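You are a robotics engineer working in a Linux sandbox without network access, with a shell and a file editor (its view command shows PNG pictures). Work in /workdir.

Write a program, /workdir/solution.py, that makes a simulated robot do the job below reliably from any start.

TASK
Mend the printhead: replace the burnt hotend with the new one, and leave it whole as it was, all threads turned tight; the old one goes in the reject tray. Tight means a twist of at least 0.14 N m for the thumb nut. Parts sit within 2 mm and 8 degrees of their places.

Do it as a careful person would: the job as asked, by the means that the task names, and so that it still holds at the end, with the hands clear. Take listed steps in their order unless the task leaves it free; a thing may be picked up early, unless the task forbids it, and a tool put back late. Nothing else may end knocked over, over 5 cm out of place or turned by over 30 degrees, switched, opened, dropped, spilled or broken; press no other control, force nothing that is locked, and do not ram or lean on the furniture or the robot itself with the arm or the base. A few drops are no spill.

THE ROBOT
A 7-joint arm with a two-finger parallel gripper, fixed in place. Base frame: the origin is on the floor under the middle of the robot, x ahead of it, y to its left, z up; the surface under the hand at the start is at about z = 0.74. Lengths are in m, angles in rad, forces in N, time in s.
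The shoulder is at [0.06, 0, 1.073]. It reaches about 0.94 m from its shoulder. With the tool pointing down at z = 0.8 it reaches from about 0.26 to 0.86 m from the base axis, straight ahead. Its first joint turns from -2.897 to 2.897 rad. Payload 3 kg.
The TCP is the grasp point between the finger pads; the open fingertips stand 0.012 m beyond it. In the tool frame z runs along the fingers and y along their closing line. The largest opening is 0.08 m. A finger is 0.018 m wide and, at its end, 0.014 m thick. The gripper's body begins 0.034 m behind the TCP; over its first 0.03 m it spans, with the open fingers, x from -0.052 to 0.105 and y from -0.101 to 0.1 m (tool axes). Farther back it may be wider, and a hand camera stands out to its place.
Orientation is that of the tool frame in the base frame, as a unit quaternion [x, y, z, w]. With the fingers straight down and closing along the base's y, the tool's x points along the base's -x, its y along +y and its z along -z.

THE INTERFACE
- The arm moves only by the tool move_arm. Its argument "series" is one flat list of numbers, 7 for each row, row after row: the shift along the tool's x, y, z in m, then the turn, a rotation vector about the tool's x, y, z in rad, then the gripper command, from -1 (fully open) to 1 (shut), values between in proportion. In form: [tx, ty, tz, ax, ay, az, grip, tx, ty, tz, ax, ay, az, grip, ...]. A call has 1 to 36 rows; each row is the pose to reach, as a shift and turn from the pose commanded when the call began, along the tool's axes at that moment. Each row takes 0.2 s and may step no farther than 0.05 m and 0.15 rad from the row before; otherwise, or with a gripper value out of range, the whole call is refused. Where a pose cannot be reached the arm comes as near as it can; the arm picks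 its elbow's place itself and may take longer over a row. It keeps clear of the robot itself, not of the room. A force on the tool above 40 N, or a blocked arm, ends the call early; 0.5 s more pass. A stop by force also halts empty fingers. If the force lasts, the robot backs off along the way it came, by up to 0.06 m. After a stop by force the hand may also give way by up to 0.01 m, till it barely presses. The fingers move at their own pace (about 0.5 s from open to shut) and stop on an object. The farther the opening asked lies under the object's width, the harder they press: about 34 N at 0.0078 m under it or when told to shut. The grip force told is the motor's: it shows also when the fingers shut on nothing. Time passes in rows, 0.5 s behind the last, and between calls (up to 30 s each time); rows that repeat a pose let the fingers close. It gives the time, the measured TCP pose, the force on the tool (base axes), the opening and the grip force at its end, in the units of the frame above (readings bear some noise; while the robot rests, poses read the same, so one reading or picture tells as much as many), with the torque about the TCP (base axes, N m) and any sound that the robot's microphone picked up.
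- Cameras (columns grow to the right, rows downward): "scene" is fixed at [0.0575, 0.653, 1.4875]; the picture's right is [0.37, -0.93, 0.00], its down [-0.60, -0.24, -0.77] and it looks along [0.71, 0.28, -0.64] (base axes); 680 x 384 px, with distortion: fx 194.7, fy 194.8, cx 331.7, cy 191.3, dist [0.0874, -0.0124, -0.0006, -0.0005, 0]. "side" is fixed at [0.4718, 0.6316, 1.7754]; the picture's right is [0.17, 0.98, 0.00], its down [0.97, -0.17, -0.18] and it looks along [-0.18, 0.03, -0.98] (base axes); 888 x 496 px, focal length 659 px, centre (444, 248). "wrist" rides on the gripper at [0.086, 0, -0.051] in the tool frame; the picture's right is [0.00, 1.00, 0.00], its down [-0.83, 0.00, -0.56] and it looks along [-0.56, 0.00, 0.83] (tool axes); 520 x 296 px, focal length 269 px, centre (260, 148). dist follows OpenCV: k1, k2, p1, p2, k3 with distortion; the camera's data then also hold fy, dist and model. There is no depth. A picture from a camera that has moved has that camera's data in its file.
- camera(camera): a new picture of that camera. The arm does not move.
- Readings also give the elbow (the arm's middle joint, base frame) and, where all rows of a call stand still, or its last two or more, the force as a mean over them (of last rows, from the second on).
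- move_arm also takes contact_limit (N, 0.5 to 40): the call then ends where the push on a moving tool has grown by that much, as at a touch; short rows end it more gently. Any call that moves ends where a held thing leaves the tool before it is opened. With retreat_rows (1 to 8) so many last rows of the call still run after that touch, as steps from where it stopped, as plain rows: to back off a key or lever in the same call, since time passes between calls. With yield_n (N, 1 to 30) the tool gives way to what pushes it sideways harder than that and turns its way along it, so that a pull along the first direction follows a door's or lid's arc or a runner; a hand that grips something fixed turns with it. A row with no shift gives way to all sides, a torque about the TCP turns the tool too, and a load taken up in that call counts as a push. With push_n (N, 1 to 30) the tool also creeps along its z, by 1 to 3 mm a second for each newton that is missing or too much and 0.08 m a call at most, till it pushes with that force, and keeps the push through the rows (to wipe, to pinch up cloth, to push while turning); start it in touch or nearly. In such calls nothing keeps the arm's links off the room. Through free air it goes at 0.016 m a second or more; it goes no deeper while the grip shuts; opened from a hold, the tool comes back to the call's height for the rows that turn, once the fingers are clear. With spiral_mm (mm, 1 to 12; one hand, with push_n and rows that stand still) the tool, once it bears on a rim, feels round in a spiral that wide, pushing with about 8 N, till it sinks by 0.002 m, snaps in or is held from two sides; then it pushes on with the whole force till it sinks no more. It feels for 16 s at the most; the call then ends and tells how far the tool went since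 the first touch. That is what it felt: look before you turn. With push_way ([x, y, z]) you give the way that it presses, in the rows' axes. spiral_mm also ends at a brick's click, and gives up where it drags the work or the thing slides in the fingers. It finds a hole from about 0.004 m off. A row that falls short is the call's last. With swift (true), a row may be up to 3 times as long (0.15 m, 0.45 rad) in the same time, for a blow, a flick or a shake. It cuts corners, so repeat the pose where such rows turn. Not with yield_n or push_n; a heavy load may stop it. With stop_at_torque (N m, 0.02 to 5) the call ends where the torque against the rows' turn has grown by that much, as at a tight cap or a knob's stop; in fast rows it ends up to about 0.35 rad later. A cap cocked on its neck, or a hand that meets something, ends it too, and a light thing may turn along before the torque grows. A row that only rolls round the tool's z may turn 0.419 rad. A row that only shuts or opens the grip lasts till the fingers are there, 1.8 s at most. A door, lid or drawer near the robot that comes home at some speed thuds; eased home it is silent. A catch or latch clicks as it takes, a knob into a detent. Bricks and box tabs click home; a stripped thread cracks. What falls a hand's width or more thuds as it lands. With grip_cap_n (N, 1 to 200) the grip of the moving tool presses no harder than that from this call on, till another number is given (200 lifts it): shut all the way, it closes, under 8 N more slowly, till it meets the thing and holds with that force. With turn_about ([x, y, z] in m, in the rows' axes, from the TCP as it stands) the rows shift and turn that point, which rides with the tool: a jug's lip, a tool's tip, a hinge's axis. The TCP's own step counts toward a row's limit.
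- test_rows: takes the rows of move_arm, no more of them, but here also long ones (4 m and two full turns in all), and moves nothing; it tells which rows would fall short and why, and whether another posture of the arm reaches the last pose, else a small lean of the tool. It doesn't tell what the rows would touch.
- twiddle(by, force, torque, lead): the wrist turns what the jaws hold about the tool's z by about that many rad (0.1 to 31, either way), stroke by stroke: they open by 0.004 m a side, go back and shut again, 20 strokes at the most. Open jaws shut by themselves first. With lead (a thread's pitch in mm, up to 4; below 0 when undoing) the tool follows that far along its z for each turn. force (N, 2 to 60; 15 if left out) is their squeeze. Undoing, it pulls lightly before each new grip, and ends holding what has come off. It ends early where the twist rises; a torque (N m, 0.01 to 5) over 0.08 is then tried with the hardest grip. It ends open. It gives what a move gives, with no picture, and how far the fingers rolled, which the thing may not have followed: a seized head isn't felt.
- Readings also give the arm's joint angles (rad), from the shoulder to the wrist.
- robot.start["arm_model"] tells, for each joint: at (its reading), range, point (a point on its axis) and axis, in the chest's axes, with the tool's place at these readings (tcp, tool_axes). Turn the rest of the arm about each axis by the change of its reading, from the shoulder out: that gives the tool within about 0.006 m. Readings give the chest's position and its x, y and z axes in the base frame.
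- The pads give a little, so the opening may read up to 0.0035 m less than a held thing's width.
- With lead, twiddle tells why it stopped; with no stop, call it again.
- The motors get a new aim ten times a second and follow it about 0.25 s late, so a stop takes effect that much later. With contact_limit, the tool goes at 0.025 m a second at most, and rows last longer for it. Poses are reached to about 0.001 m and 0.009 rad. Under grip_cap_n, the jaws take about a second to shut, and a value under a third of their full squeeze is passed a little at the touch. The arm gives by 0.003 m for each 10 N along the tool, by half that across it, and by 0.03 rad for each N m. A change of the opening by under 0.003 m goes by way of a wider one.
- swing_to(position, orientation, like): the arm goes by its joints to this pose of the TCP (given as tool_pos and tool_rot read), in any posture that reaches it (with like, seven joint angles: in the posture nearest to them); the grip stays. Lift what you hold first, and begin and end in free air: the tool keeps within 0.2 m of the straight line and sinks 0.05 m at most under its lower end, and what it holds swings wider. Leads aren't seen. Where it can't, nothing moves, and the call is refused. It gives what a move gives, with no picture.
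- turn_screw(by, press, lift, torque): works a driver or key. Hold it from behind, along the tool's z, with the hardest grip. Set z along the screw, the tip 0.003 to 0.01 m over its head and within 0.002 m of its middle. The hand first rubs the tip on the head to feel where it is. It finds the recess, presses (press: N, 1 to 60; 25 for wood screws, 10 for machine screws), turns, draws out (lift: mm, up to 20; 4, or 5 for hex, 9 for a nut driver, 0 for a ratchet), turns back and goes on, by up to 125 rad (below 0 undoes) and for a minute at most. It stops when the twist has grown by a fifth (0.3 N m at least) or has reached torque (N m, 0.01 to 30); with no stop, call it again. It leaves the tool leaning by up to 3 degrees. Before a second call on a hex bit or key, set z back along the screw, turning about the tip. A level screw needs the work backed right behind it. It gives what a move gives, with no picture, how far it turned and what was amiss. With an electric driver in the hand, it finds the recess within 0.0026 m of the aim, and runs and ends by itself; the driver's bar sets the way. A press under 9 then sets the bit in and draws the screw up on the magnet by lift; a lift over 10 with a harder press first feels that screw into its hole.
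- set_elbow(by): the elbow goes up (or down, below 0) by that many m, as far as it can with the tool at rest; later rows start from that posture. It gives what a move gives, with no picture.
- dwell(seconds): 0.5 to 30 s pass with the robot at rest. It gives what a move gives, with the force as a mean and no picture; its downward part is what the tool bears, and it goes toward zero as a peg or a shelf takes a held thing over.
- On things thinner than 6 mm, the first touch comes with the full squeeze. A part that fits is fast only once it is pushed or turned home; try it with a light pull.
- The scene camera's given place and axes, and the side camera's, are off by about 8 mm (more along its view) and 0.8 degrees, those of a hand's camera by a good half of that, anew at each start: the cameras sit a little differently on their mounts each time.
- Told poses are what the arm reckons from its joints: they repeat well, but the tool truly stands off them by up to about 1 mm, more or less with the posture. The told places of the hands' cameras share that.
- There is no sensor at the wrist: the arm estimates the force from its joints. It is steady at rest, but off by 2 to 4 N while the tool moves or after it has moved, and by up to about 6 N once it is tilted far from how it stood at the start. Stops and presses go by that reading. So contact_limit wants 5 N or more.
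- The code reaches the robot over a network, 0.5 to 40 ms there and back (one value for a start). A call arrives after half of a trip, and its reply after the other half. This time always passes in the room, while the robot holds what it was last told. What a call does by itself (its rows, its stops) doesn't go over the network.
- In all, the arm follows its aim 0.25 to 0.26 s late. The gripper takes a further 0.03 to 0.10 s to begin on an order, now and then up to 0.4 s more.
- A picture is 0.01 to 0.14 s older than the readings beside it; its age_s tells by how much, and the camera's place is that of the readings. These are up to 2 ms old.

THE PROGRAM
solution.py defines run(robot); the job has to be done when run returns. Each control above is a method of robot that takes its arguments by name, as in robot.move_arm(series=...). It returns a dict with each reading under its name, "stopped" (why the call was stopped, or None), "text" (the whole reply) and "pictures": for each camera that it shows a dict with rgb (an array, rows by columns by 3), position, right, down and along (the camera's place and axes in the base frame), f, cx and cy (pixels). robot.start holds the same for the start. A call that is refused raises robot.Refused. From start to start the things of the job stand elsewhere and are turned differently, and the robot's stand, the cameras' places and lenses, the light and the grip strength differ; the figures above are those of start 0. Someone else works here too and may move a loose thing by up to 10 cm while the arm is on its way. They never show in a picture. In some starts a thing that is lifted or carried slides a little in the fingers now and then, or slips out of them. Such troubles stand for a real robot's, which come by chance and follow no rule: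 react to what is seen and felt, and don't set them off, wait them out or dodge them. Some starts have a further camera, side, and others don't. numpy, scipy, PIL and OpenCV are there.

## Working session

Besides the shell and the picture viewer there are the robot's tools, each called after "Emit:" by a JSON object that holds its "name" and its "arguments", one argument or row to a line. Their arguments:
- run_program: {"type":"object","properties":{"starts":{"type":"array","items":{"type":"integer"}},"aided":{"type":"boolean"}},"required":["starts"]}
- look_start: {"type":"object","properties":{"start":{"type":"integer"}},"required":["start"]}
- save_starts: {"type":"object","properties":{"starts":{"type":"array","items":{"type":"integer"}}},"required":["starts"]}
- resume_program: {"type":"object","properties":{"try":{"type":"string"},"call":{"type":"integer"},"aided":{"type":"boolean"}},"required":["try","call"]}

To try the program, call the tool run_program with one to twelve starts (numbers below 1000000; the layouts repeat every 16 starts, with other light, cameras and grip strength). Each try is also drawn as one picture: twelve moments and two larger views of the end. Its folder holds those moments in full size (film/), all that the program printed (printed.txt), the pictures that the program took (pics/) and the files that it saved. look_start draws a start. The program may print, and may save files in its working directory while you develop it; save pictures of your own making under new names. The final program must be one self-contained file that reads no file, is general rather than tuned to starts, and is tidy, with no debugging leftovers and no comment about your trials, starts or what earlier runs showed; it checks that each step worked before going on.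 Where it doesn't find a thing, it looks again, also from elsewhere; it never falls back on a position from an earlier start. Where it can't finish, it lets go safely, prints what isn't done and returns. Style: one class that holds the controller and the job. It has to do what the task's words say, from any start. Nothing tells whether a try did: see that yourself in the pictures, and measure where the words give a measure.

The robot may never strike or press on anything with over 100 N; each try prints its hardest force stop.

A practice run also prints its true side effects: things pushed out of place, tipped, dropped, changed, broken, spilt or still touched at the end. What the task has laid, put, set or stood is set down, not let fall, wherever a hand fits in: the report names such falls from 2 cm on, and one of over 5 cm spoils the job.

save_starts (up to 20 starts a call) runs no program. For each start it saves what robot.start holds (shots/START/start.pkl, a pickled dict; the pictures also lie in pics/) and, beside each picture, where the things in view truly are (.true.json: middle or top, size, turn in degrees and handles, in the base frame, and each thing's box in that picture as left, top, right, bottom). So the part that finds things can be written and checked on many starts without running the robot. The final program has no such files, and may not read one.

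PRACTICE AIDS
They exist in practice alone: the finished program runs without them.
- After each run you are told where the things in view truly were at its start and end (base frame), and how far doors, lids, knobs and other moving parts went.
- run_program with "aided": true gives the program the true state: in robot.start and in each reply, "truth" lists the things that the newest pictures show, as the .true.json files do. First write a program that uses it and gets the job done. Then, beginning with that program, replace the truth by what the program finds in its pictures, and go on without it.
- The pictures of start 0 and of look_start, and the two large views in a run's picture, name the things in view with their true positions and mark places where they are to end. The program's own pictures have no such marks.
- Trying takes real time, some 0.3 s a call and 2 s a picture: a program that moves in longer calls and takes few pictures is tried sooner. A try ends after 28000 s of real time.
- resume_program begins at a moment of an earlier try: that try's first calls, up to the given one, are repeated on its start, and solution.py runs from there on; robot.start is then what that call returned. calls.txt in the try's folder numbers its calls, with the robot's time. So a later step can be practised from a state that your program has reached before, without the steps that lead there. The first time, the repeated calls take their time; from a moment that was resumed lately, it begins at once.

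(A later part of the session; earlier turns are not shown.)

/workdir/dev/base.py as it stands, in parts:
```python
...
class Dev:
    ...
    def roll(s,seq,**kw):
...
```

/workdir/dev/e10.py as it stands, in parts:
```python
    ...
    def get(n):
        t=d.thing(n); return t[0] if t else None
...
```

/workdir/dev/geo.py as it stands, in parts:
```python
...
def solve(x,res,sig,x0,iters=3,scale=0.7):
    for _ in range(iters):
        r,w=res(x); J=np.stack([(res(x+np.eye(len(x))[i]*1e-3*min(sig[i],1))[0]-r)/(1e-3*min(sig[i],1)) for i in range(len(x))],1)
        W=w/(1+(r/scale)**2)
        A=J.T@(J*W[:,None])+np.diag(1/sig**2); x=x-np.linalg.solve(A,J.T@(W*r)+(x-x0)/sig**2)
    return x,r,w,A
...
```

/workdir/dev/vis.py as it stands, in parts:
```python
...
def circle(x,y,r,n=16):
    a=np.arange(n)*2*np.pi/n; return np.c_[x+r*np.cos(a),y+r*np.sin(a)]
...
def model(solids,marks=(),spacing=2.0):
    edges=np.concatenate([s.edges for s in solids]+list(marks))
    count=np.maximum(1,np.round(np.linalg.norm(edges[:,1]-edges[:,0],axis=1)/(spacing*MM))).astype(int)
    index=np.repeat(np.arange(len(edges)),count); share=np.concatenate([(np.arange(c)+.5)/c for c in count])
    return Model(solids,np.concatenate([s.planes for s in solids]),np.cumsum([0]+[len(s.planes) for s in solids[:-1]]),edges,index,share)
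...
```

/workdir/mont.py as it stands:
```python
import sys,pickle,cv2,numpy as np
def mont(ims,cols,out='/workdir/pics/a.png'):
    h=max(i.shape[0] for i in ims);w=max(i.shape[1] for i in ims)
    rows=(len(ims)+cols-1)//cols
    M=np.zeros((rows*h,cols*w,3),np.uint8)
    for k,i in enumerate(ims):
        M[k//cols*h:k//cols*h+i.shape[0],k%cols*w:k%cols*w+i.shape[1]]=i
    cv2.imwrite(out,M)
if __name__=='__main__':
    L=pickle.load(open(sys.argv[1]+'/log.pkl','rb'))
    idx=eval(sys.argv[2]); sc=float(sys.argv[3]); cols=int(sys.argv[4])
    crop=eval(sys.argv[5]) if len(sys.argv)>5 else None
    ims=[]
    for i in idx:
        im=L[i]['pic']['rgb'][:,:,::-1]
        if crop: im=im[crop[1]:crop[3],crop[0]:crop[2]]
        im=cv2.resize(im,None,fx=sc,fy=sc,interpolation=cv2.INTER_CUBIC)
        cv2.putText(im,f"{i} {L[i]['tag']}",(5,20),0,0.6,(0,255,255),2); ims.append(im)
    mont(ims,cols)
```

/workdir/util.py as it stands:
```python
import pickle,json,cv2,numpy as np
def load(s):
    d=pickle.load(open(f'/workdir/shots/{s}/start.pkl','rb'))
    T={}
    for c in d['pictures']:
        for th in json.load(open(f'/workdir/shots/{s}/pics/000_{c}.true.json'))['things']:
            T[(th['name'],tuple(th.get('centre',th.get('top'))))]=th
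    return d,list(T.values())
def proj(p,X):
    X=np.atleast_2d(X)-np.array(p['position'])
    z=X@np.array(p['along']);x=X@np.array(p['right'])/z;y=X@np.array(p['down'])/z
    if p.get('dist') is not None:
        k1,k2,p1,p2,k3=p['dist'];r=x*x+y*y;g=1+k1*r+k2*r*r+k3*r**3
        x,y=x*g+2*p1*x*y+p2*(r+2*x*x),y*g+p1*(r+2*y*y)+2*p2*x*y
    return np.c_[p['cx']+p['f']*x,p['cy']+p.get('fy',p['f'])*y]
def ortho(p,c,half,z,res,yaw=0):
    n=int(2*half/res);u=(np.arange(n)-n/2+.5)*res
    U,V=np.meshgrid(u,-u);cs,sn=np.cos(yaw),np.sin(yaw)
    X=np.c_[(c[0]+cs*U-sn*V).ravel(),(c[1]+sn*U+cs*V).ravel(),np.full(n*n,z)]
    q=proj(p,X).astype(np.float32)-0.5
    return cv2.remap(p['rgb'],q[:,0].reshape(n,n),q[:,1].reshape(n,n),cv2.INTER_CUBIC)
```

View /workdir/start0/pics/000_side.png

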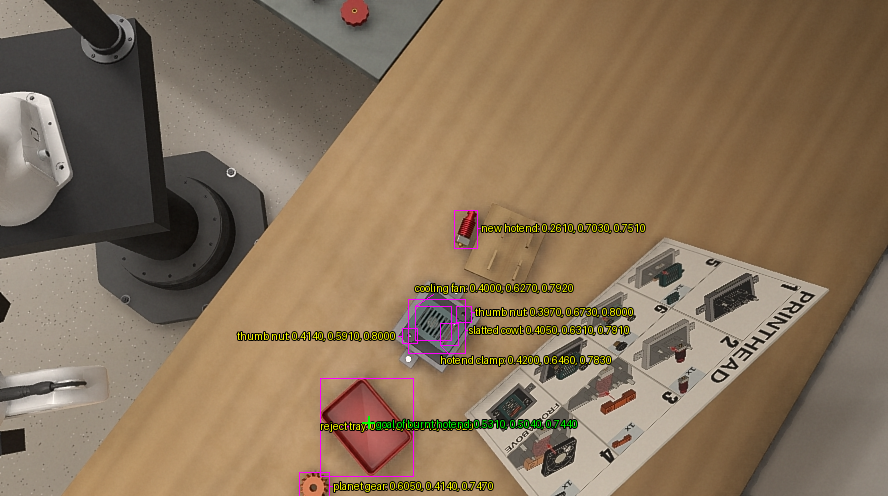

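```bash
cd /workdir; python3 - <<'E'
import pickle,cv2,numpy as np
from mont import mont
ims=[]
for s in (0,2,3,4,5,6,8,10,11,12,13,15):
    L=pickle.load(open(f'runs/013_start{s}/log.pkl','rb'))
    im=L[0]['pic']['rgb'][:,:,::-1].copy(); cv2.putText(im,str(s),(5,20),0,0.7,(0,255,255),2); ims.append(im)
mont(ims,3)
print([ (e['tag'],e['cam']) for e in L]); print(L[0]['pic'].keys()); print(L[0]['truth'])
E
```

```text
[('first', 'wrist'), ('map', 'wrist'), ('side', 'side'), ('scene', 'scene'), ('map', 'wrist'), ('map', 'wrist'), ('cal', 'wrist'), ('cal', 'wrist'), ('cal', 'wrist'), ('cal', 'wrist'), ('cal', 'wrist'), ('side', 'side'), ('scene', 'scene'), ('hot', 'wrist'), ('hot', 'wrist'), ('hot', 'wrist'), ('fingers', 'wrist')]
dict_keys(['position', 'right', 'down', 'along', 'f', 'cx', 'cy', 'age_s', 'rgb'])
[{'name': 'new hotend', 'centre': [0.437, 0.669, 0.751], 'size': [0.022, 0.062, 0.022], 'yaw': -123.0, 'tilt': 11, 'foot_top_z': [0.738, 0.764]}, {'name': 'hotend clamp', 'centre': [0.526, 0.611, 0.783], 'size': [0.044, 0.012, 0.013], 'yaw': -45.0, 'tilt': 0, 'foot_top_z': [0.777, 0.79]}, {'name': 'cooling fan', 'centre': [0.506, 0.591, 0.792], 'size': [0.04, 0.04, 0.01], 'yaw': -45.0, 'tilt': 0, 'foot_top_z': [0.787, 0.797]}, {'name': 'slatted cowl', 'centre': [0.511, 0.596, 0.791], 'size': [0.085, 0.074, 0.019], 'yaw': -45.0, 'tilt': 0, 'foot_top_z': [0.782, 0.801]}, {'name': 'thumb nut', 'centre': [0.503, 0.637, 0.8], 'size': [0.022, 0.022, 0.029], 'yaw': -45.0, 'tilt': 0, 'foot_top_z': [0.786, 0.815]}, {'name': 'thumb nut', 'centre': [0.52, 0.555, 0.8], 'size': [0.022, 0.022, 0.029], 'yaw': -45.0, 'tilt': 0, 'foot_top_z': [0.786, 0.815]}, {'name': 'head tray', 'top': [0.631, 0.469, 0.744], 'size': [0.114, 0.079], 'yaw': -149.0}, {'name': 'reject tray', 'centre':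 [0.631, 0.469, 0.752], 'size': [0.12, 0.085, 0.025], 'yaw': -149.0, 'tilt': 0, 'foot_top_z': [0.74, 0.765]}, {'name': 'hotend rest', 'centre': [0.433, 0.75, 0.752], 'size': [0.116, 0.096, 0.024], 'yaw': -17.0, 'tilt': 0, 'foot_top_z': [0.74, 0.764]}, {'name': 'planet gear', 'centre': [0.711, 0.378, 0.747], 'size': [0.042, 0.042, 0.014], 'yaw': -11.0, 'tilt': 0, 'foot_top_z': [0.74, 0.754]}, {'name': 'printhead leaflet', 'centre': [0.763, 0.802, 0.873], 'size': [0.42, 0.193, 0.265], 'yaw': -48.0, 'tilt': 0, 'foot_top_z': [0.74, 1.005]}, {'name': 'planet gear', 'centre': [0.774, 0.336, 0.747], 'size': [0.042, 0.042, 0.014], 'yaw': -28.0, 'tilt': 0, 'foot_top_z': [0.74, 0.754]}]
```

View /workdir/pics/a.png

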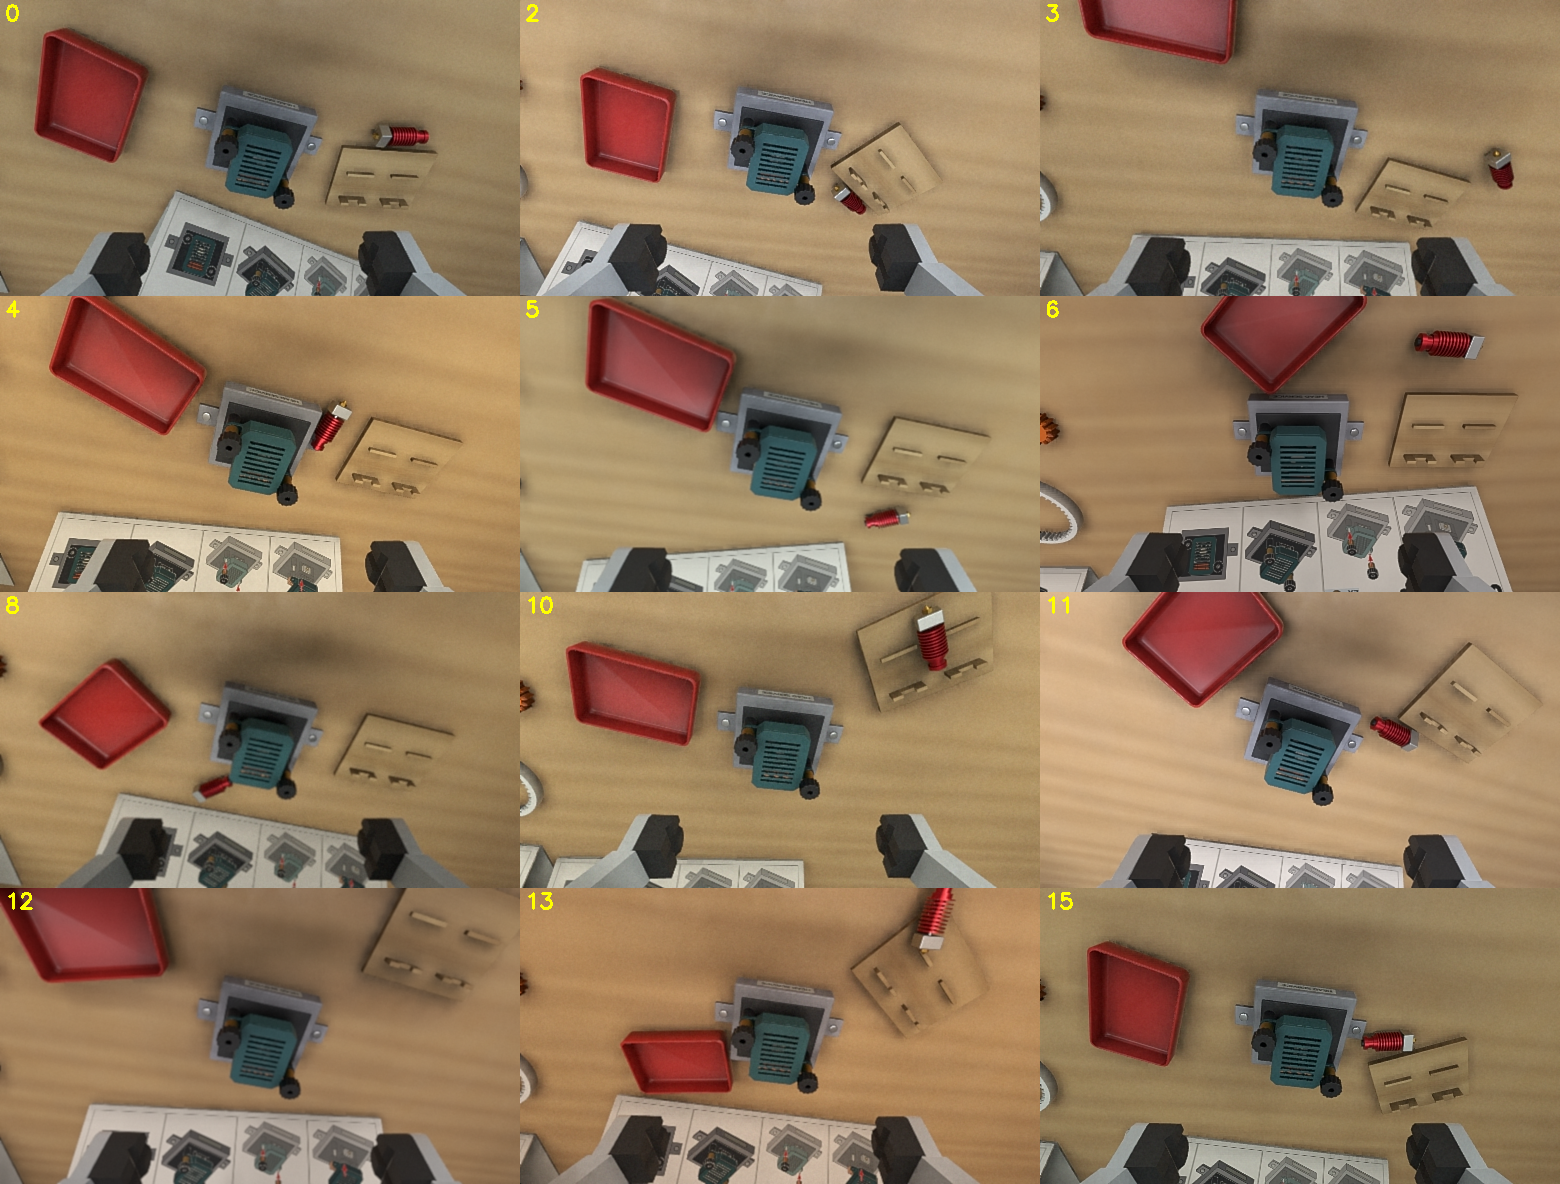

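```bash
cd /workdir; python3 - <<'E'
from util import *
import numpy as np
for s in range(16):
    d,T=load(s)
    g=lambda n:[t for t in T if t['name']==n]
    c=g('slatted cowl')[0]; C=np.array(c['centre'][:2]); y=np.radians(c['yaw']); R=np.array([[np.cos(y),np.sin(y)],[-np.sin(y),np.cos(y)]])
    def rel(n):
        t=g(n)
        if not t: return None
        t=t[0]; p=R@(np.array(t['centre'][:2])-C)*1000
        return (int(p[0]),int(p[1]),int(round(t['centre'][2]*1000-740)),int((t['yaw']-c['yaw']+180)%360-180),t['tilt'])
    print(s,C,c['yaw'],'r %.3f az %.0f'%(np.hypot(C[0]-.06,C[1]),np.degrees(np.arctan2(C[1],C[0]-.06))),'hot',rel('new hotend'),'board',rel('hotend rest'),'tray',rel('reject tray'),'tool',d['tool_pos'])
E
```

```text
0 [0.405 0.631] -45.0 r 0.719 az 61 hot (-152, -50, 11, 105, 21) board None tray (178, 0, 12, -103, 0) tool [0.4253, 0.1946, 1.0461]
1 [0.37  0.525] -45.0 r 0.610 az 59 hot (-126, -132, 11, 6, 162) board None tray None tool [-0.0731, 0.4591, 1.0366]
2 [0.476 0.631] -45.0 r 0.756 az 57 hot (-115, 74, 11, 56, 11) board None tray (164, 19, 12, -98, 0) tool [0.4251, 0.2854, 1.0703]
3 [0.511 0.596] -45.0 r 0.747 az 53 hot (-243, 6, 11, -140, 163) board (-156, 70, 12, -10, 0) tray (132, -125, 12, -4, 0) tool [0.3429, 0.4426, 1.0407]
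4 [0.441 0.667] -45.0 r 0.768 az 60 hot (-68, -37, 12, -10, 8) board (-169, -8, 12, 0, 0) tray (140, -42, 12, -22, 0) tool [0.3155, 0.432, 1.0169]
5 [0.783 0.16 ] -90.0 r 0.740 az 12 hot (-170, 90, 11, -58, 0) board None tray None tool [0.3503, 0.3355, 1.0958]
6 [0.733 0.01 ] -90.0 r 0.673 az 1 hot (-138, -105, 11, -94, 0) board None tray None tool [0.3638, 0.3944, 1.0368]
7 [0.733 0.01 ] -90.0 r 0.673 az 1 hot (-35, -113, 11, -150, 0) board None tray None tool [0.3819, 0.382, 1.0838]
8 [0.37  0.525] -45.0 r 0.610 az 59 hot (41, 100, 11, 133, 0) board None tray (171, 21, 12, -130, 0) tool [0.3889, 0.2903, 1.0853]
9 [0.405 0.631] -45.0 r 0.719 az 61 hot (30, -112, 11, 42, 0) board None tray (158, 45, 12, -30, 0) tool [0.3719, 0.4183, 1.042]
10 [0.511 0.596] -45.0 r 0.747 az 53 hot (-123, -130, 21, 35, 11) board (-130, -116, 12, 33, 0) tray (155, -31, 12, -8, 0) tool [0.3607, 0.4287, 1.0461]
11 [0.37  0.667] -45.0 r 0.736 az 65 hot (-100, -42, 12, -103, 59) board None tray (116, -75, 12, -121, 0) tool [0.376, 0.3068, 1.0296]
12 [0.405 0.561] -45.0 r 0.659 az 58 hot (-73, -193, 11, -70, 4) board (-140, -135, 12, -2, 0) tray None tool [0.1179, 0.4677, 1.0919]
13 [0.44  0.525] -45.0 r 0.648 az 54 hot (-115, -140, 22, -176, 8) board (-137, -82, 12, -38, 0) tray None tool [0.0635, 0.4025, 1.02]
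14 [0.405 0.631] -45.0 r 0.719 az 61 hot (-125, -38, 11, -87, 11) board (-167, -116, 12, 22, 0) tray None tool [0.114, 0.4156, 1.0664]
15 [0.511 0.596] -45.0 r 0.747 az 53 hot (-103, 0, 11, -78, 11) board None tray None tool [0.4395, 0.2056, 1.0624]
```

```bash
cd /workdir; python3 - <<'E'
import pickle,cv2,numpy as np,sys
sys.path.insert(0,'dev')
from util import *
from mont import mont
print({k:round(float(v),1) for k,v in pickle.load(open('dev/g3.pkl','rb'))[0].items()})
print(set((tuple(load(s)[0]['chest position']),) for s in range(32)))
ims=[]
for s in (0,2,3,4,5,6,8,10,11,12,13,15):
    L=pickle.load(open(f'runs/013_start{s}/log.pkl','rb'))
    W=[e for e in L if e['cam']=='wrist']
    print(s,[tuple(np.median(e['pic']['rgb'][:200].reshape(-1,3),0).astype(int).tolist()) for e in W[::2]])
# board orthos
for s in (4,6,10,15):
    L=pickle.load(open(f'runs/013_start{s}/log.pkl','rb'))
    for e in [e for e in L if e['tag']=='hot'][:2]:
        b=[t for t in e['truth'] if t['name']=='hotend rest']
        if not b: continue
        b=b[0]; im=ortho(e['pic'],b['centre'],0.075,0.75,0.0004,np.radians(b['yaw']))[:,:,::-1].copy(); ims.append(im)
mont(ims,4)
E
```

```text
{'nx': 51.8, 'ny0': -52.8, 'ny1': 46.8, 'nz': 18.9, 'px': 44.1, 'py0': -40.0, 'py1': 38.1, 'pz': 22.0, 'tx': 73.8, 'ty0': -13.1, 'ty1': 8.2, 'tz': 4.6, 'cx': 26.4, 'cy': 36.9, 'ch': 6.5, 'cz': 61.0, 'cz0': 42.1, 'sx': 16.9, 's0': -24.8, 'sp': 6.2, 'sw': 1.5, 'sy': 23.0, 'nutx': 35.0, 'nr': 10.7, 'nz0': 63.8, 'nz1': 74.8, 'br': 6.5, 'ez': 46.5, 'er': 7.4, 'ez0': 42.3, 'pr': 6.5, 'pz1': 41.9, 'str': 2.6, 'stz': 57.0, 'fy': -7.0, 'fz0': 47.4, 'fz1': 57.3, 'fh': 19.8, 'hub': 7.7, 'ring': 18.0, 'fhr': 1.9, 'fpx': 16.0, 'fpr': 3.1, 'fpin': 1.5, 'fpz': 54.0, 'kx': 21.8, 'ky0': 15.3, 'ky1': 26.8, 'kz0': 36.7, 'kz1':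 50.1, 'khx': 16.1, 'khr': 2.7, 'kpr': 1.6, 'kpz': 47.4, 'kin': 8.9, 'hz': 36.0, 'hr': 11.1, 'hy0': -11.9, 'hy1': 13.0, 'bx': 9.9, 'bz': 7.6, 'by0': -25.6, 'by1': -14.9, 'c1': 18.5, 'c2': 24.3, 'c3': 28.4, 'c4': 29.7, 'cr': 8.1, 'gr': 6.2, 'tr': 4.0, 'sdx': 12.4, 'sdy0': -20.2, 'sdy1': -15.2, 'sdz': 33.1, 'wi': 10.7, 'wo': 12.6, 'wy0': -20.0, 'wy1': -15.3, 'wz': 32.9, 'padx': 10.3, 'pady0': -24.8, 'pady1': -16.3, 'padz': 27.4, 'gi': 6.2, 'gy0': 18.6, 'gy1': 23.4, 'gz': 36.2, 'gfz': 29.5}
{((0.0002, -0.0001, 1.073),), ((0.0, -0.0, 1.0727),), ((0.0002, -0.0001, 1.0729),), ((0.0, 0.0001, 1.0731),), ((-0.0002, -0.0001, 1.0731),), ((0.0001, -0.0001, 1.073),), ((0.0, 0.0002, 1.0731),), ((0.0002, -0.0, 1.073),), ((0.0001, -0.0, 1.0729),), ((-0.0002, -0.0, 1.073),), ((0.0001, -0.0, 1.0731),), ((-0.0001, -0.0, 1.0731),), ((-0.0, 0.0, 1.0731),), ((0.0, -0.0002, 1.0731),), ((0.0001, 0.0, 1.073),), ((-0.0001, -0.0, 1.0732),), ((-0.0001, -0.0, 1.0728),), ((0.0, -0.0001, 1.073),), ((-0.0001, -0.0, 1.073),), ((0.0003, -0.0001, 1.0732),), ((-0.0001, 0.0001, 1.0728),), ((-0.0001, 0.0001, 1.073),), ((-0.0, 0.0, 1.0732),), ((0.0, 0.0, 1.0728),), ((0.0001, 0.0002, 1.0729),), ((0.0003, 0.0, 1.073),), ((-0.0, 0.0, 1.0729),)}
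0 [(142, 121, 91), (157, 136, 103), (126, 105, 80), (128, 106, 81), (129, 108, 83), (153, 131, 99), (157, 135, 101)]
2 [(175, 148, 114), (170, 146, 113), (140, 114, 89), (142, 115, 90), (142, 112, 93)]
3 [(154, 128, 97), (154, 130, 98), (145, 122, 92), (146, 123, 93), (142, 118, 91), (149, 125, 92)]
4 [(179, 141, 93), (191, 153, 102), (166, 130, 87), (166, 132, 90), (170, 136, 91), (184, 146, 96)]
5 [(158, 137, 103), (153, 133, 99), (117, 95, 74), (119, 96, 75), (115, 89, 72)]
6 [(146, 117, 86), (143, 115, 85), (136, 110, 85), (104, 78, 63), (99, 70, 57), (135, 107, 79), (138, 111, 81)]
8 [(151, 123, 86), (153, 127, 90), (151, 116, 87), (139, 115, 82), (132, 108, 77), (136, 105, 80), (124, 103, 78)]
10 [(164, 136, 95), (166, 140, 99), (139, 110, 79), (137, 109, 78), (122, 95, 70), (152, 128, 89), (166, 140, 97)]
11 [(172, 144, 111), (171, 142, 111), (152, 114, 94), (145, 109, 90), (152, 118, 95), (157, 130, 103), (168, 140, 106)]
12 [(140, 109, 82), (141, 111, 82), (134, 103, 77), (130, 103, 77), (126, 100, 74), (150, 120, 89), (139, 111, 81)]
13 [(170, 129, 87), (190, 146, 99), (175, 134, 93), (158, 120, 82), (164, 125, 88), (196, 150, 103), (192, 147, 99)]
15 [(140, 118, 84), (148, 127, 91), (128, 103, 75), (118, 95, 70), (118, 95, 73), (136, 116, 83), (141, 120, 85)]
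```

View /workdir/pics/a.png

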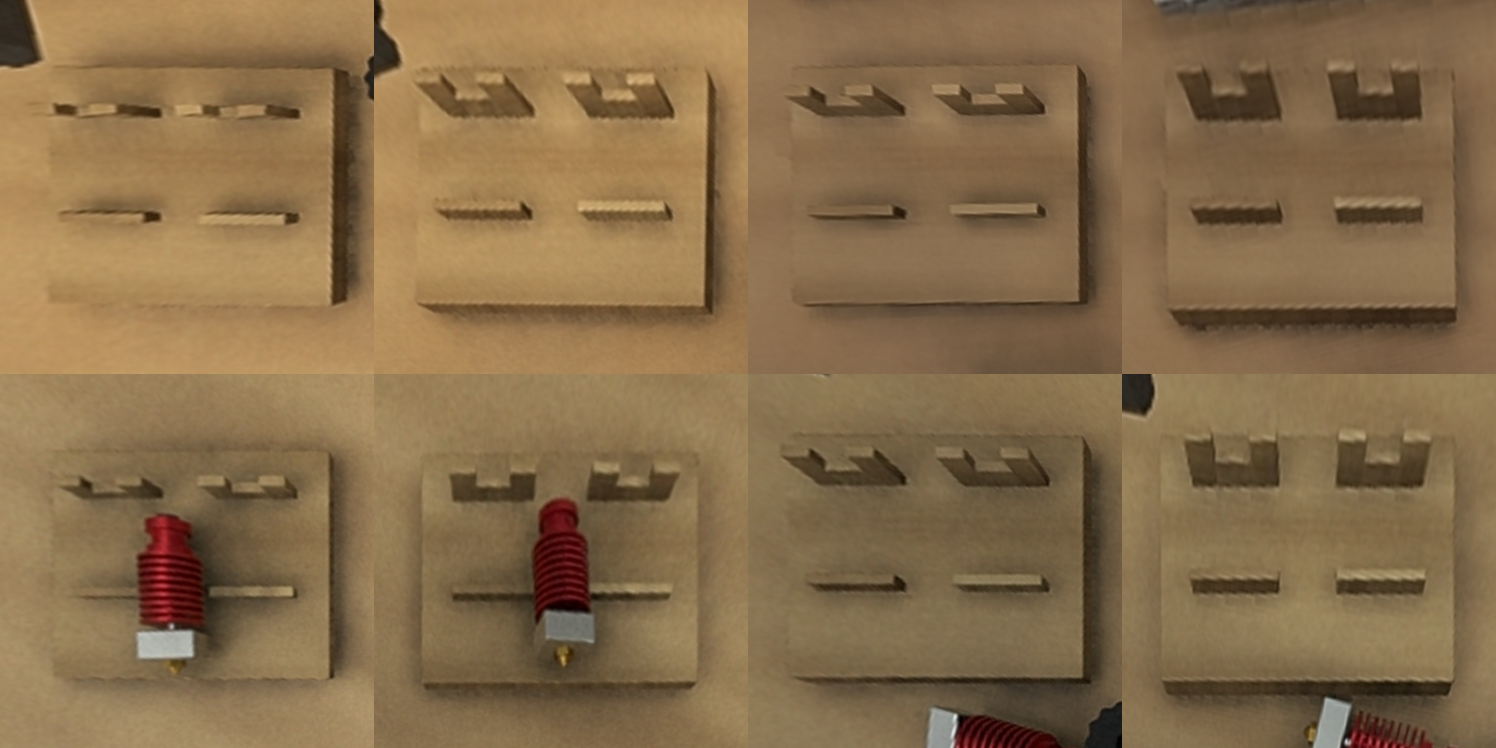

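```bash
mkdir -p /workdir/src && cd /workdir && cat > src/a_vision.py <<'E'
"""Mends the printhead: takes it apart, swaps the burnt hotend for the new one and builds it up again.

Things are found by fitting solid models to the wrist camera's pictures. Grasps, views and
places are chosen against a height map of the bench. Poses are 4 x 4 matrices in the base frame.
"""
from itertools import product
from types import SimpleNamespace as Record

import cv2
import numpy as np
from scipy import ndimage
from scipy.spatial.transform import Rotation

MM = 0.001
DEG = np.pi / 180
OTHER, WOOD, TEAL, RED, ORANGE, BLACK, STEEL, BRASS = range(8)


# ---------------------------------------------------------------- poses

def pose(position=(0, 0, 0), turn=(0, 0, 0)):
    matrix = np.eye(4)
    matrix[:3, :3] = cv2.Rodrigues(np.asarray(turn, float))[0]
    matrix[:3, 3] = position
    return matrix


def inverse(matrix):
    result = np.eye(4)
    result[:3, :3] = matrix[:3, :3].T
    result[:3, 3] = -matrix[:3, :3].T @ matrix[:3, 3]
    return result


def apply(matrix, points):
    return np.asarray(points, float) @ matrix[:3, :3].T + matrix[:3, 3]


def shifted(matrix, shift):
    return pose(shift) @ matrix


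def nudged(matrix, step):
    """The pose moved in its own axes by three shifts in mm and three turns in degrees."""
    return matrix @ pose(np.multiply(step[:3], MM), np.multiply(step[3:], DEG))


def unit(vectors):
    return vectors / (np.linalg.norm(vectors, axis=-1, keepdims=True) + 1e-12)


def heading(matrix):
    return np.arctan2(matrix[1, 0] - matrix[0, 1], matrix[0, 0] + matrix[1, 1])


def distance(first, second):
    return np.linalg.norm(first[:3, 3] - second[:3, 3])


def angle_between(first, second):
    return np.arccos(np.clip((np.trace(first[:3, :3].T @ second[:3, :3]) - 1) / 2, -1, 1))


# ---------------------------------------------------------------- solid models, sizes in mm

def prism(outline, low, high, colour, axis=2, rims=(True, True), creases=True, flare=0.0):
    """A convex solid. Each edge is a row of: its two ends, and the normals of its two faces."""
    outline = np.asarray(outline, float)
    count = len(outline)
    bottom = np.c_[outline, np.full(count, low)] * MM
    top = np.c_[outline, np.full(count, high)] * MM
    bottom[outline[:, 1] > 0, 1] += flare * MM
    side = unit(np.cross(np.roll(bottom, -1, 0) - bottom, top - bottom))
    up = np.tile([0, 0, 1.0], (count, 1))
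    edges = [np.stack([bottom, top, side, np.roll(side, 1, 0)], 1)]
    for wanted, rim, normal in zip(rims, (bottom, top), (-up, up)):
        if wanted:
            edges.append(np.stack([rim, np.roll(rim, -1, 0), side, normal], 1))
    edges = np.concatenate(edges)
    order = np.roll([0, 1, 2], axis + 1)
    return Record(corners=np.r_[bottom, top][:, order], colour=colour, edges=edges[:, :, order],
                  sharp=(np.arange(len(edges)) >= count) | creases,
                  normals=np.r_[side, -up[:1], up[:1]][:, order],
                  levels=np.r_[(side * bottom).sum(1), -low * MM, high * MM])


def box(x, y, z, colour, **options):
    (x0, x1), (y0, y1) = sorted(x), sorted(y)
    return prism([(x0, y0), (x1, y0), (x1, y1), (x0, y1)], *z, colour, **options)


def cut_box(half_x, half_y, cut, z, colour, **options):
    x, y = half_x, half_y
    outline = [(cut - x, -y), (x - cut, -y), (x, cut - y), (x, y - cut),
               (x - cut, y), (cut - x, y), (-x, y - cut), (-x, cut - y)]
    return prism(outline, *z, colour, **options)


def rod(centre, radius, span, colour, sides=16, **options):
    angles = np.arange(sides) * 2 * np.pi / sides
    outline = np.add(centre, radius * np.c_[np.cos(angles), np.sin(angles)])
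    return prism(outline, *span, colour, creases=False, **options)


def moved(solid, matrix):
    edges = solid.edges @ matrix[:3, :3].T
    edges[:, :2] += matrix[:3, 3]
    normals = solid.normals @ matrix[:3, :3].T
    return Record(corners=apply(matrix, solid.corners), colour=solid.colour, edges=edges, sharp=solid.sharp,
                  normals=normals, levels=solid.levels + normals @ matrix[:3, 3])


def build(solids, spacing=1.5):
    """A model made of solids, with points sampled along its edges."""
    edges = np.concatenate([solid.edges for solid in solids])
    along = edges[:, 1] - edges[:, 0]
    length = np.linalg.norm(along, axis=1)
    counts = np.where(length < 0.3 * MM, 0, np.maximum(1, np.round(length / (spacing * MM)))).astype(int)
    index = np.repeat(np.arange(len(edges)), counts)
    share = np.concatenate([(np.arange(count) + 0.5) / max(count, 1) for count in counts])
    return Record(solids=solids, points=edges[index, 0] + along[index] * share[:, None],
                  tangents=unit(along)[index], faces=edges[index, 2:],
                  sharp=np.concatenate([solid.sharp for solid in solids])[index],
                  corners=np.concatenate([solid.corners for solid in solids]),
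                  normals=np.concatenate([solid.normals for solid in solids]),
                  levels=np.concatenate([solid.levels for solid in solids]),
                  starts=np.cumsum([0] + [len(solid.levels) for solid in solids[:-1]]))


TOP = dict(rims=(False, True))
SIDES = (1, -1)
STUDS = [(35, -23), (-35, 23)]
FAN_PINS = list(product((16, -16), repeat=2))

NEST = build(
    [box((-52, 52), (-53, 47), (0, 19), STEEL, **TOP), box((-74, 74), (-13, 8), (0, 4.5), STEEL, **TOP),
     box((-44, 44), (-40, 38), (19, 22), BLACK), box((-10.2, 10.2), (-24.8, -16.3), (22, 27.6), BLACK),
     box((-6.2, 6.2), (18.6, 23.4), (22, 29.6), BLACK)]
    + [rod(stud, 6.5, (22, 42), BLACK, **TOP) for stud in STUDS]
    + [rod(stud, 2.5, (42, 57), OTHER, 12, **TOP) for stud in STUDS]
    + [rod((x, y - 7), 3.1, (22, 47.3), BLACK, 12, **TOP) for x, y in FAN_PINS]
    + [rod((x, y - 7), 1.5, (47.3, 54), BLACK, 8, **TOP) for x, y in FAN_PINS]
    + [box((9 * s, 22 * s), (15.2, 26.8), (22, 36.8), BLACK) for s in SIDES]
    + [rod((16 * s, 21), 1.9, (36.8, 47.4), BLACK, 8, **TOP) for s in SIDES]
    + [box((10.7 * s, 12.6 * s), (-20, -15.3), (22, 33), BLACK) for s in SIDES]
    + [box((6.2 * s, 9 * s), (18.6, 23.4), (22, 36), BLACK) for s in SIDES])
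NUT = build([rod((0, 0), 6.5, (0, 17.5), BRASS), rod((0, 0), 10.7, (17.5, 28.5), BLACK, 24),
             rod((0, 0), 2.7, (28.4, 28.5), OTHER, 12, **TOP)], 1.0)
COWL = build(
    [cut_box(26.4, 36.9, 6.5, (0, 19), TEAL)] + [rod(stud, 7.4, (0, 4.4), TEAL) for stud in STUDS]
    + [box((-17, 17), (6.2 * k - 1.5, 6.2 * k + 1.5), (18.9, 19), OTHER, **TOP) for k in range(-4, 5)])
FAN = build(
    [cut_box(19.8, 19.8, 1.5, (0, 10), BLACK, creases=False), rod((0, 0), 7.7, (9.9, 10), OTHER, 24, **TOP),
     rod((0, 0), 18, (9.9, 10), OTHER, 32, **TOP)]
    + [rod(pin, 1.9, (9.9, 10), OTHER, 8, **TOP) for pin in FAN_PINS], 1.0)
CLAMP = build(
    [box((-21.9, 21.9), (-5.9, 5.9), (0, 13), ORANGE)]
    + [rod((16 * s, 0), 2.7, (12.9, 13), OTHER, 12, **TOP) for s in SIDES], 1.0)
HOTEND = build(
    [box((-10, 10), (-25.8, -15), (-7.8, 7.8), STEEL)]
    + [rod((0, 0), radius, span, colour, 24, axis=1) for radius, span, colour in (
        (3.7, (-29, -25.8), BRASS), (11, (-12, 13), RED), (8, (13, 18.2), RED), (6, (18.2, 24.1), RED),
        (8, (24.1, 28.2), RED), (4, (28.2, 30.2), BLACK))]
    + [rod((0, 0), 1.5, (-32, -29), BRASS, 8, axis=1)], 1.0)
TRAY = build(
    [box((-57, 57), (-39.5, 39.5), (0, 4), RED, **TOP)]
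    + [box((57 * s, 60 * s), (-39.5, 39.5), (0, 25), RED, creases=False) for s in SIDES]
    + [box((-57, 57), (39.5 * s, 42.5 * s), (0, 25), RED, creases=False) for s in SIDES], 3.0)
BOARD = build(
    [box((-58, 58), (-48, 48), (0, 10), WOOD)]
    + [box((11 * s, 47 * s), (-13, -9), (10, 14), WOOD) for s in SIDES]
    + [box((x0 * s, x1 * s), (27.5, 31.5), (10, top), WOOD)
       for s in SIDES for x0, x1, top in ((11, 22, 24), (22, 36, 18), (36, 47, 24))], 2.5)
FINGER = build([box((-9.5, 9.5), (0, 14.5), (-40, 12.7), OTHER, flare=21)], 5.0)


# ---------------------------------------------------------------- pictures

def classify(image):
    """Labels each pixel by its colour, taken relative to the wood of the bench."""
    logs = np.log(image + 4)
    redness, blueness, light = logs[..., 0] - logs[..., 1], logs[..., 2] - logs[..., 1], logs.mean(2)
    woody = (redness > 0.08) & (redness < 0.4) & (blueness < -0.15) & (blueness > -0.55) & (light > 3.9)
    if woody.any():
        redness = redness - np.median(redness[woody]) + 0.19
        blueness = blueness - np.median(blueness[woody]) - 0.30
        light = light - np.median(light[woody])
    rules = [(TEAL, (redness < -0.2) & (blueness > -0.3)),
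             (ORANGE, (redness > 0.45) & (blueness < -0.5)),
             (RED, (redness > 0.5) | ((redness > 0.33) & (blueness > -0.12))),
             (BRASS, blueness < -0.62),
             (WOOD, (redness > 0.07) & (blueness < -0.14) & (light > -0.95)),
             (BLACK, light < -0.55)]
    return np.select([rule for _, rule in rules], [label for label, _ in rules], STEEL).astype(np.uint8)


def edge_maps(image):
    """How near each pixel is to an edge, for four directions of the edge's normal."""
    light = cv2.GaussianBlur(np.log(image.mean(2) + 20), (0, 0), 0.7)
    across, down = (cv2.Sobel(light, cv2.CV_32F, *order) / 8 for order in ((1, 0), (0, 1)))
    maps = []
    for angle in np.arange(4) * np.pi / 4:
        cos, sin = float(np.cos(angle)), float(np.sin(angle))
        strength = np.abs(cos * across + sin * down) - np.abs(cos * down - sin * across)
        maps.append(cv2.GaussianBlur(np.clip(strength / 0.03 - 0.3, 0, 1), (0, 0), 1.0))
    return maps


def make_view(picture, correction, fingers=()):
    told = pose(picture["position"])
    told[:3, :3] = Rotation.from_matrix(np.c_[picture["right"], picture["down"], picture["along"]]).as_matrix()
    image = cv2.GaussianBlur(picture["rgb"].astype(np.float32), (0, 0), 0.6)
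    return Record(told=told, pose=told @ correction, focal=picture["f"], image=image, fingers=list(fingers),
                  centre=np.array([picture["cx"], picture["cy"]]) - 0.5, labels=classify(image))


def corrected(view, correction):
    return Record(**{**vars(view), "pose": view.told @ correction})


def project(view, points):
    local = (points - view.pose[:3, 3]) @ view.pose[:3, :3]
    return view.centre + view.focal * local[..., :2] / np.maximum(local[..., 2:], 0.005)


def ray(view, pixel):
    return unit(view.pose[:3, :3] @ np.r_[(pixel - view.centre) / view.focal, 1])


def at_height(view, pixel, height):
    direction = ray(view, pixel)
    return view.pose[:3, 3] + direction * (height - view.pose[2, 3]) / min(direction[2], -0.05)


def in_picture(view, pixels, border=0):
    size = np.array(view.labels.shape[::-1])
    return ((pixels >= border) & (pixels <= size - 1 - border)).all(-1)


def hidden(model, placed, points, eye):
    """Which of the points the model hides from the eye."""
    back = inverse(placed)
    points = apply(back, points)
    gap = model.levels - 0.15 * MM - points @ model.normals.T
    rate = unit(apply(back, eye) - points) @ model.normals.T
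    rate[np.abs(rate) < 1e-9] = 1e-9
    crossing = gap / rate
    enter = np.maximum.reduceat(np.where(rate < 0, crossing, 0), model.starts, axis=1)
    leave = np.minimum.reduceat(np.where(rate > 0, crossing, 9), model.starts, axis=1)
    return (leave > np.maximum(enter, 0)).any(1)


def visible_edges(view, model, placed, others=()):
    """The model's edge points that show in the view, with their pixels and the edges' normals there."""
    eye = view.pose[:3, 3]
    towards = unit(apply(inverse(placed), eye) - model.points)
    first, second = (model.faces * towards[:, None]).sum(2).T
    points = apply(placed, model.points)
    pixels = project(view, points)
    shown = (first * second < 0) | (model.sharp & (np.minimum(first, second) > 0.15))
    index = np.flatnonzero(shown & in_picture(view, pixels, 3))
    for other in [(model, placed), *others]:
        index = index[~hidden(*other, points[index], eye)]
    ahead = project(view, apply(placed, model.points[index] + 0.1 * MM * model.tangents[index]))
    return model.points[index], pixels[index], unit(ahead - pixels[index])[:, ::-1] * [1, -1]


def match_edges(view, model, placed, others, reach):
    """Looks across each visible edge, up to reach pixels far, for the edge in the picture."""
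    points, pixels, normals = visible_edges(view, model, placed, [*others, *view.fingers])
    if not len(points):
        return Record(points=points, pixels=pixels, normals=normals, weights=np.zeros(0))
    steps = np.arange(-reach - 1.5, reach + 1.6, 0.5)
    profile = 0
    for side in (-1, 0, 1):
        grid = (pixels + side * normals[:, ::-1] * [1, -1])[:, None] + normals[:, None] * steps[:, None]
        profile = profile + cv2.remap(view.image, grid.astype(np.float32), None, cv2.INTER_LINEAR,
                                      borderMode=cv2.BORDER_REPLICATE) / 3
    slope = np.linalg.norm(profile[:, 2:] - profile[:, :-2], axis=2)
    contrast = slope / (profile[:, 1:-1].mean(2) + 25)
    peak = (slope[:, 1:-1] >= slope[:, 2:]) & (slope[:, 1:-1] > slope[:, :-2])
    merit = peak * np.minimum(contrast[:, 1:-1], 0.35) * np.exp(-0.5 * (steps[2:-2] / (0.75 * reach)) ** 2)
    rows, best, found = np.arange(len(points)), merit.argmax(1) + 1, merit.max(1) > 0
    before, middle, after = (slope[rows, best + k] for k in (-1, 0, 1))
    offset = steps[best + 1] + found * 0.25 * (before - after) / np.minimum(before - 2 * middle + after, -1e-6)
    return Record(points=points, pixels=pixels + normals * offset[:, None], normals=normals,
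                  weights=found * np.clip((contrast[rows, best] - 0.05) / 0.15, 0, 1))


def adjust(scene, doubt, reaches):
    """Fits unknowns to the pictures' edges; scene(unknowns) lists (view, model, pose, things in the way).

    doubt is the spread expected of each unknown. Returns the unknowns and the share of edges found.
    """
    doubt = np.asarray(doubt, float)
    state = np.zeros(len(doubt))

    def misses(scaled):
        return np.concatenate([
            ((project(view, apply(placed, edges.points)) - edges.pixels) * edges.normals).sum(1)
            for (view, _, placed, _), edges in zip(scene(scaled * doubt), found)])

    for reach in reaches:
        found = [match_edges(*link, reach) for link in scene(state * doubt)]
        weights = np.concatenate([edges.weights for edges in found])
        if len(weights) < 12:
            return state * doubt, 0.0
        for _ in range(2):
            miss = misses(state)
            slopes = np.stack([misses(state + step) - miss for step in 1e-3 * np.eye(len(state))], 1) / 1e-3
            trust = weights / (1 + (miss / max(0.4, reach / 4)) ** 2)
            state = state - np.linalg.solve(slopes.T @ (slopes * trust[:, None]) + np.eye(len(state)),
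                                            slopes.T @ (trust * miss) + state)
    return state * doubt, float(np.mean(np.minimum(2 * weights, 1) * (np.abs(misses(state)) < 1)))


def refine(views, model, placed, doubt, others=(), reaches=(4, 3, 2, 1.5)):
    """The pose that fits the views best, and the share of edges found; doubt goes by the base's axes."""
    def trial(step):
        return nudged(pose(placed[:3, 3]), step) @ pose(-placed[:3, 3]) @ placed

    step, support = adjust(lambda step: [(view, model, trial(step), others) for view in views], doubt, reaches)
    return trial(step), support


def paint(view, model, placed, canvas, origin=0, label=None):
    """Draws the model's colours, or one label for all of it, on the canvas."""
    solids = [(apply(placed, solid.corners), label or solid.colour) for solid in model.solids]
    solids.sort(key=lambda solid: -np.linalg.norm(solid[0].mean(0) - view.pose[:3, 3]))
    for corners, colour in solids:
        if colour != OTHER and ((corners - view.pose[:3, 3]) @ view.pose[:3, 2]).min() > 0.005:
            hull = cv2.convexHull(np.round((project(view, corners) - origin) * 8).astype(np.int32))
            cv2.fillConvexPoly(canvas, hull, int(colour), shift=3)
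    return canvas


def silhouettes(view, things, grow=0):
    canvas = np.zeros_like(view.labels)
    for thing in things:
        paint(view, *thing, canvas, label=1)
    return cv2.dilate(canvas, np.ones((2 * grow + 1,) * 2, np.uint8)) > 0


def unexplained(view, others):
    """The view's labels without the fingers, and without what the other things account for."""
    labels = np.where(silhouettes(view, view.fingers, 5), OTHER, view.labels).astype(np.uint8)
    for other in others:
        expected = paint(view, *other, np.zeros_like(labels))
        for colour in set(np.unique(expected)) - {OTHER, WOOD}:
            near = cv2.dilate((expected == colour).astype(np.uint8), np.ones((7, 7), np.uint8)) > 0
            labels[near & (labels == colour)] = OTHER
    return labels


def template(view, model, placed, colour, origin, size):
    """What the model would show: for each colour, the pixels that should and should not have it."""
    drawn = paint(view, model, placed, np.zeros((size, size), np.uint8), origin)
    inside = (drawn > 0).astype(np.uint8)
    ring = cv2.dilate(inside, np.ones((9, 9), np.uint8)) - cv2.dilate(inside, np.ones((3, 3), np.uint8))
    layers = {label: (drawn == label).astype(np.float32) for label in set(np.unique(drawn)) - {OTHER}}
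    layers[colour] = layers.get(colour, 0) - ring.astype(np.float32)
    layers[WOOD] = -inside.astype(np.float32)
    return layers, max(int(inside.sum()), 1)


def edge_template(view, model, placed, origin, size):
    _, pixels, normals = visible_edges(view, model, placed)
    cells = np.clip(np.round(pixels - origin).astype(int), 0, size - 1)
    bins = np.round(np.arctan2(normals[:, 1], normals[:, 0]) / (np.pi / 4)).astype(int) % 4
    layers = np.zeros((4, size, size), np.float32)
    layers[bins, cells[:, 1], cells[:, 0]] = 1
    return dict(enumerate(layers)), max(len(cells), 1)


def search(view, model, colour, rests, others=(), near=None, within=9.0):
    """Poses at which the model may stand in the view, with their scores, the likeliest first.

    rests lists the poses to try, apart from the place on the bench. Coloured things are
    told by their colours, and things of wood by their edges.
    """
    labels = unexplained(view, others)
    if colour == WOOD:
        plain = cv2.erode((labels == WOOD).astype(np.uint8), np.ones((7, 7), np.uint8))
        maps = {k: layer * plain for k, layer in enumerate(edge_maps(view.image))}
        evidence = sum(maps.values())
    else:
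        maps = {label: (labels == label).astype(np.float32) for label in range(1, 8)}
        evidence = maps[colour]
    core = np.concatenate([solid.corners for solid in model.solids if solid.colour == colour])
    middle, radius = core.mean(0), np.linalg.norm(model.corners - core.mean(0), axis=1).max()
    height = apply(rests[0], middle)[2]
    scale = view.focal / np.linalg.norm(at_height(view, view.centre, height) - view.pose[:3, 3])
    spread = 0.35 * scale * np.linalg.norm(core - middle, axis=1).max()
    blobs = cv2.GaussianBlur(evidence, (0, 0), spread) - 0.8 * cv2.GaussianBlur(evidence, (0, 0), 2.5 * spread)
    peaks = np.argwhere((blobs == ndimage.maximum_filter(blobs, int(2 * spread) + 3)) & (blobs > 0.01))
    anchors = sorted(peaks[:, ::-1], key=lambda pixel: -blobs[pixel[1], pixel[0]])
    if near is not None:
        anchors = [a for a in anchors if np.linalg.norm(at_height(view, a, height)[:2] - near[:2]) < within]
    results = []
    for anchor in anchors[:4]:
        depth = (at_height(view, anchor, height) - view.pose[:3, 3]) @ view.pose[:3, 2]
        half = int(min(1.3 * radius * view.focal / depth, 200)) + 6
        size, play = 2 * half + 1, int(0.4 * half)
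        patches = {}
        for key, layer in maps.items():
            padded = cv2.copyMakeBorder(layer, *[half + play] * 4, cv2.BORDER_CONSTANT)
            patches[key] = padded[anchor[1]:anchor[1] + size + 2 * play, anchor[0]:anchor[0] + size + 2 * play]
        for rest in rests:
            centre = apply(rest, middle)
            placed = shifted(rest, at_height(view, anchor, centre[2]) - centre)
            if colour == WOOD:
                layers, area = edge_template(view, model, placed, anchor - half, size)
            else:
                layers, area = template(view, model, placed, colour, anchor - half, size)
            scores = sum(cv2.matchTemplate(patches[key], layer, cv2.TM_CCORR) for key, layer in layers.items())
            _, score, _, corner = cv2.minMaxLoc(scores)
            placed = shifted(rest, at_height(view, anchor + corner - play, centre[2]) - centre)
            results.append((score / area, placed))
    return sorted(results, key=lambda result: -result[0])
E
cat > dev/tk.py <<'E'
import sys,pickle,glob,time
sys.path[:0]=['/workdir','/workdir/src']
from mont import mont
from a_vision import *
def logs(n): return pickle.load(open(glob.glob(f'/workdir/runs/{n}/log.pkl')[0],'rb'))
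def toolpose(r):
    T=pose(r['tool_pos']); T[:3,:3]=Rotation.from_quat(r['tool_rot']).as_matrix(); return T
def fingers(r):
    T=toolpose(r); return [(FINGER,T@pose(turn=(0,0,a))@pose((0,r['width']/2,0))) for a in(0,np.pi)]
def V(e,corr=np.eye(4)): return make_view(e['pic'],corr,fingers(e['read']))
def overlay(view,items,sc=3,crop=None,gamma=0.7,fing=False):
    im=(255*(view.image[:,:,::-1]/255.)**gamma).astype(np.uint8); im=cv2.resize(im,None,fx=sc,fy=sc,interpolation=cv2.INTER_CUBIC)
    items=list(items)+(view.fingers if fing else [])
    for i,(m,T) in enumerate(items):
        _,q,n=visible_edges(view,m,T,[b for j,b in enumerate(items) if j!=i])
        for p in (q+.5)*sc-.5: cv2.circle(im,(int(round(p[0])),int(round(p[1]))),1 if sc>=2 else 0,(0,255,0),-1)
    if crop is not None: im=im[int(max(crop[1],0)*sc):int(crop[3]*sc),int(max(crop[0],0)*sc):int(crop[2]*sc)]
    return im
PAL=np.array([(255,0,255),(90,140,170),(160,160,0),(0,0,220),(0,140,255),(20,20,20),(220,220,220),(0,255,255)],np.uint8)
def lab(view): return PAL[view.labels]
def seat(x,y,z): return pose(np.array([x,y,z])*MM)
SEATS=dict(hot=(HOTEND,seat(0,0,36)),clamp=(CLAMP,seat(0,21,37)),fan=(FAN,seat(0,-7,47.3)),cowl=(COWL,seat(0,0,42)),n1=(NUT,seat(35,-23,46.4)),n2=(NUT,seat(-35,23,46.4)))
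def assembly(names): return build(NEST.solids+[moved(s,SEATS[n][1]) for n in names for s in SEATS[n][0].solids],2.0)
def tr(e,n): 
    t=[t for t in e['truth'] if t['name']==n]; return t[0] if t else None
S13=(0,2,3,4,5,6,8,10,11,12,13,15)
E
cat > dev/t1.py <<'E'
from tk import *
ims=[]
for s,i in((0,1),(4,-3),(6,7),(11,-2),(13,4),(12,6)):
    e=logs(f'013_start{s}')[i]; v=V(e); ims+=[overlay(v,[],1,gamma=1,fing=True),lab(v)]
for n,i in (('006_start7',6),('010_start7',9),('011_start7',1),('008_start7',3)):
    e=logs(n)[i]; v=V(e); ims+=[overlay(v,[],1,gamma=1,fing=True),lab(v)]
mont(ims,4)
E
cd dev && python3 t1.py
```

```text
(no output)
```

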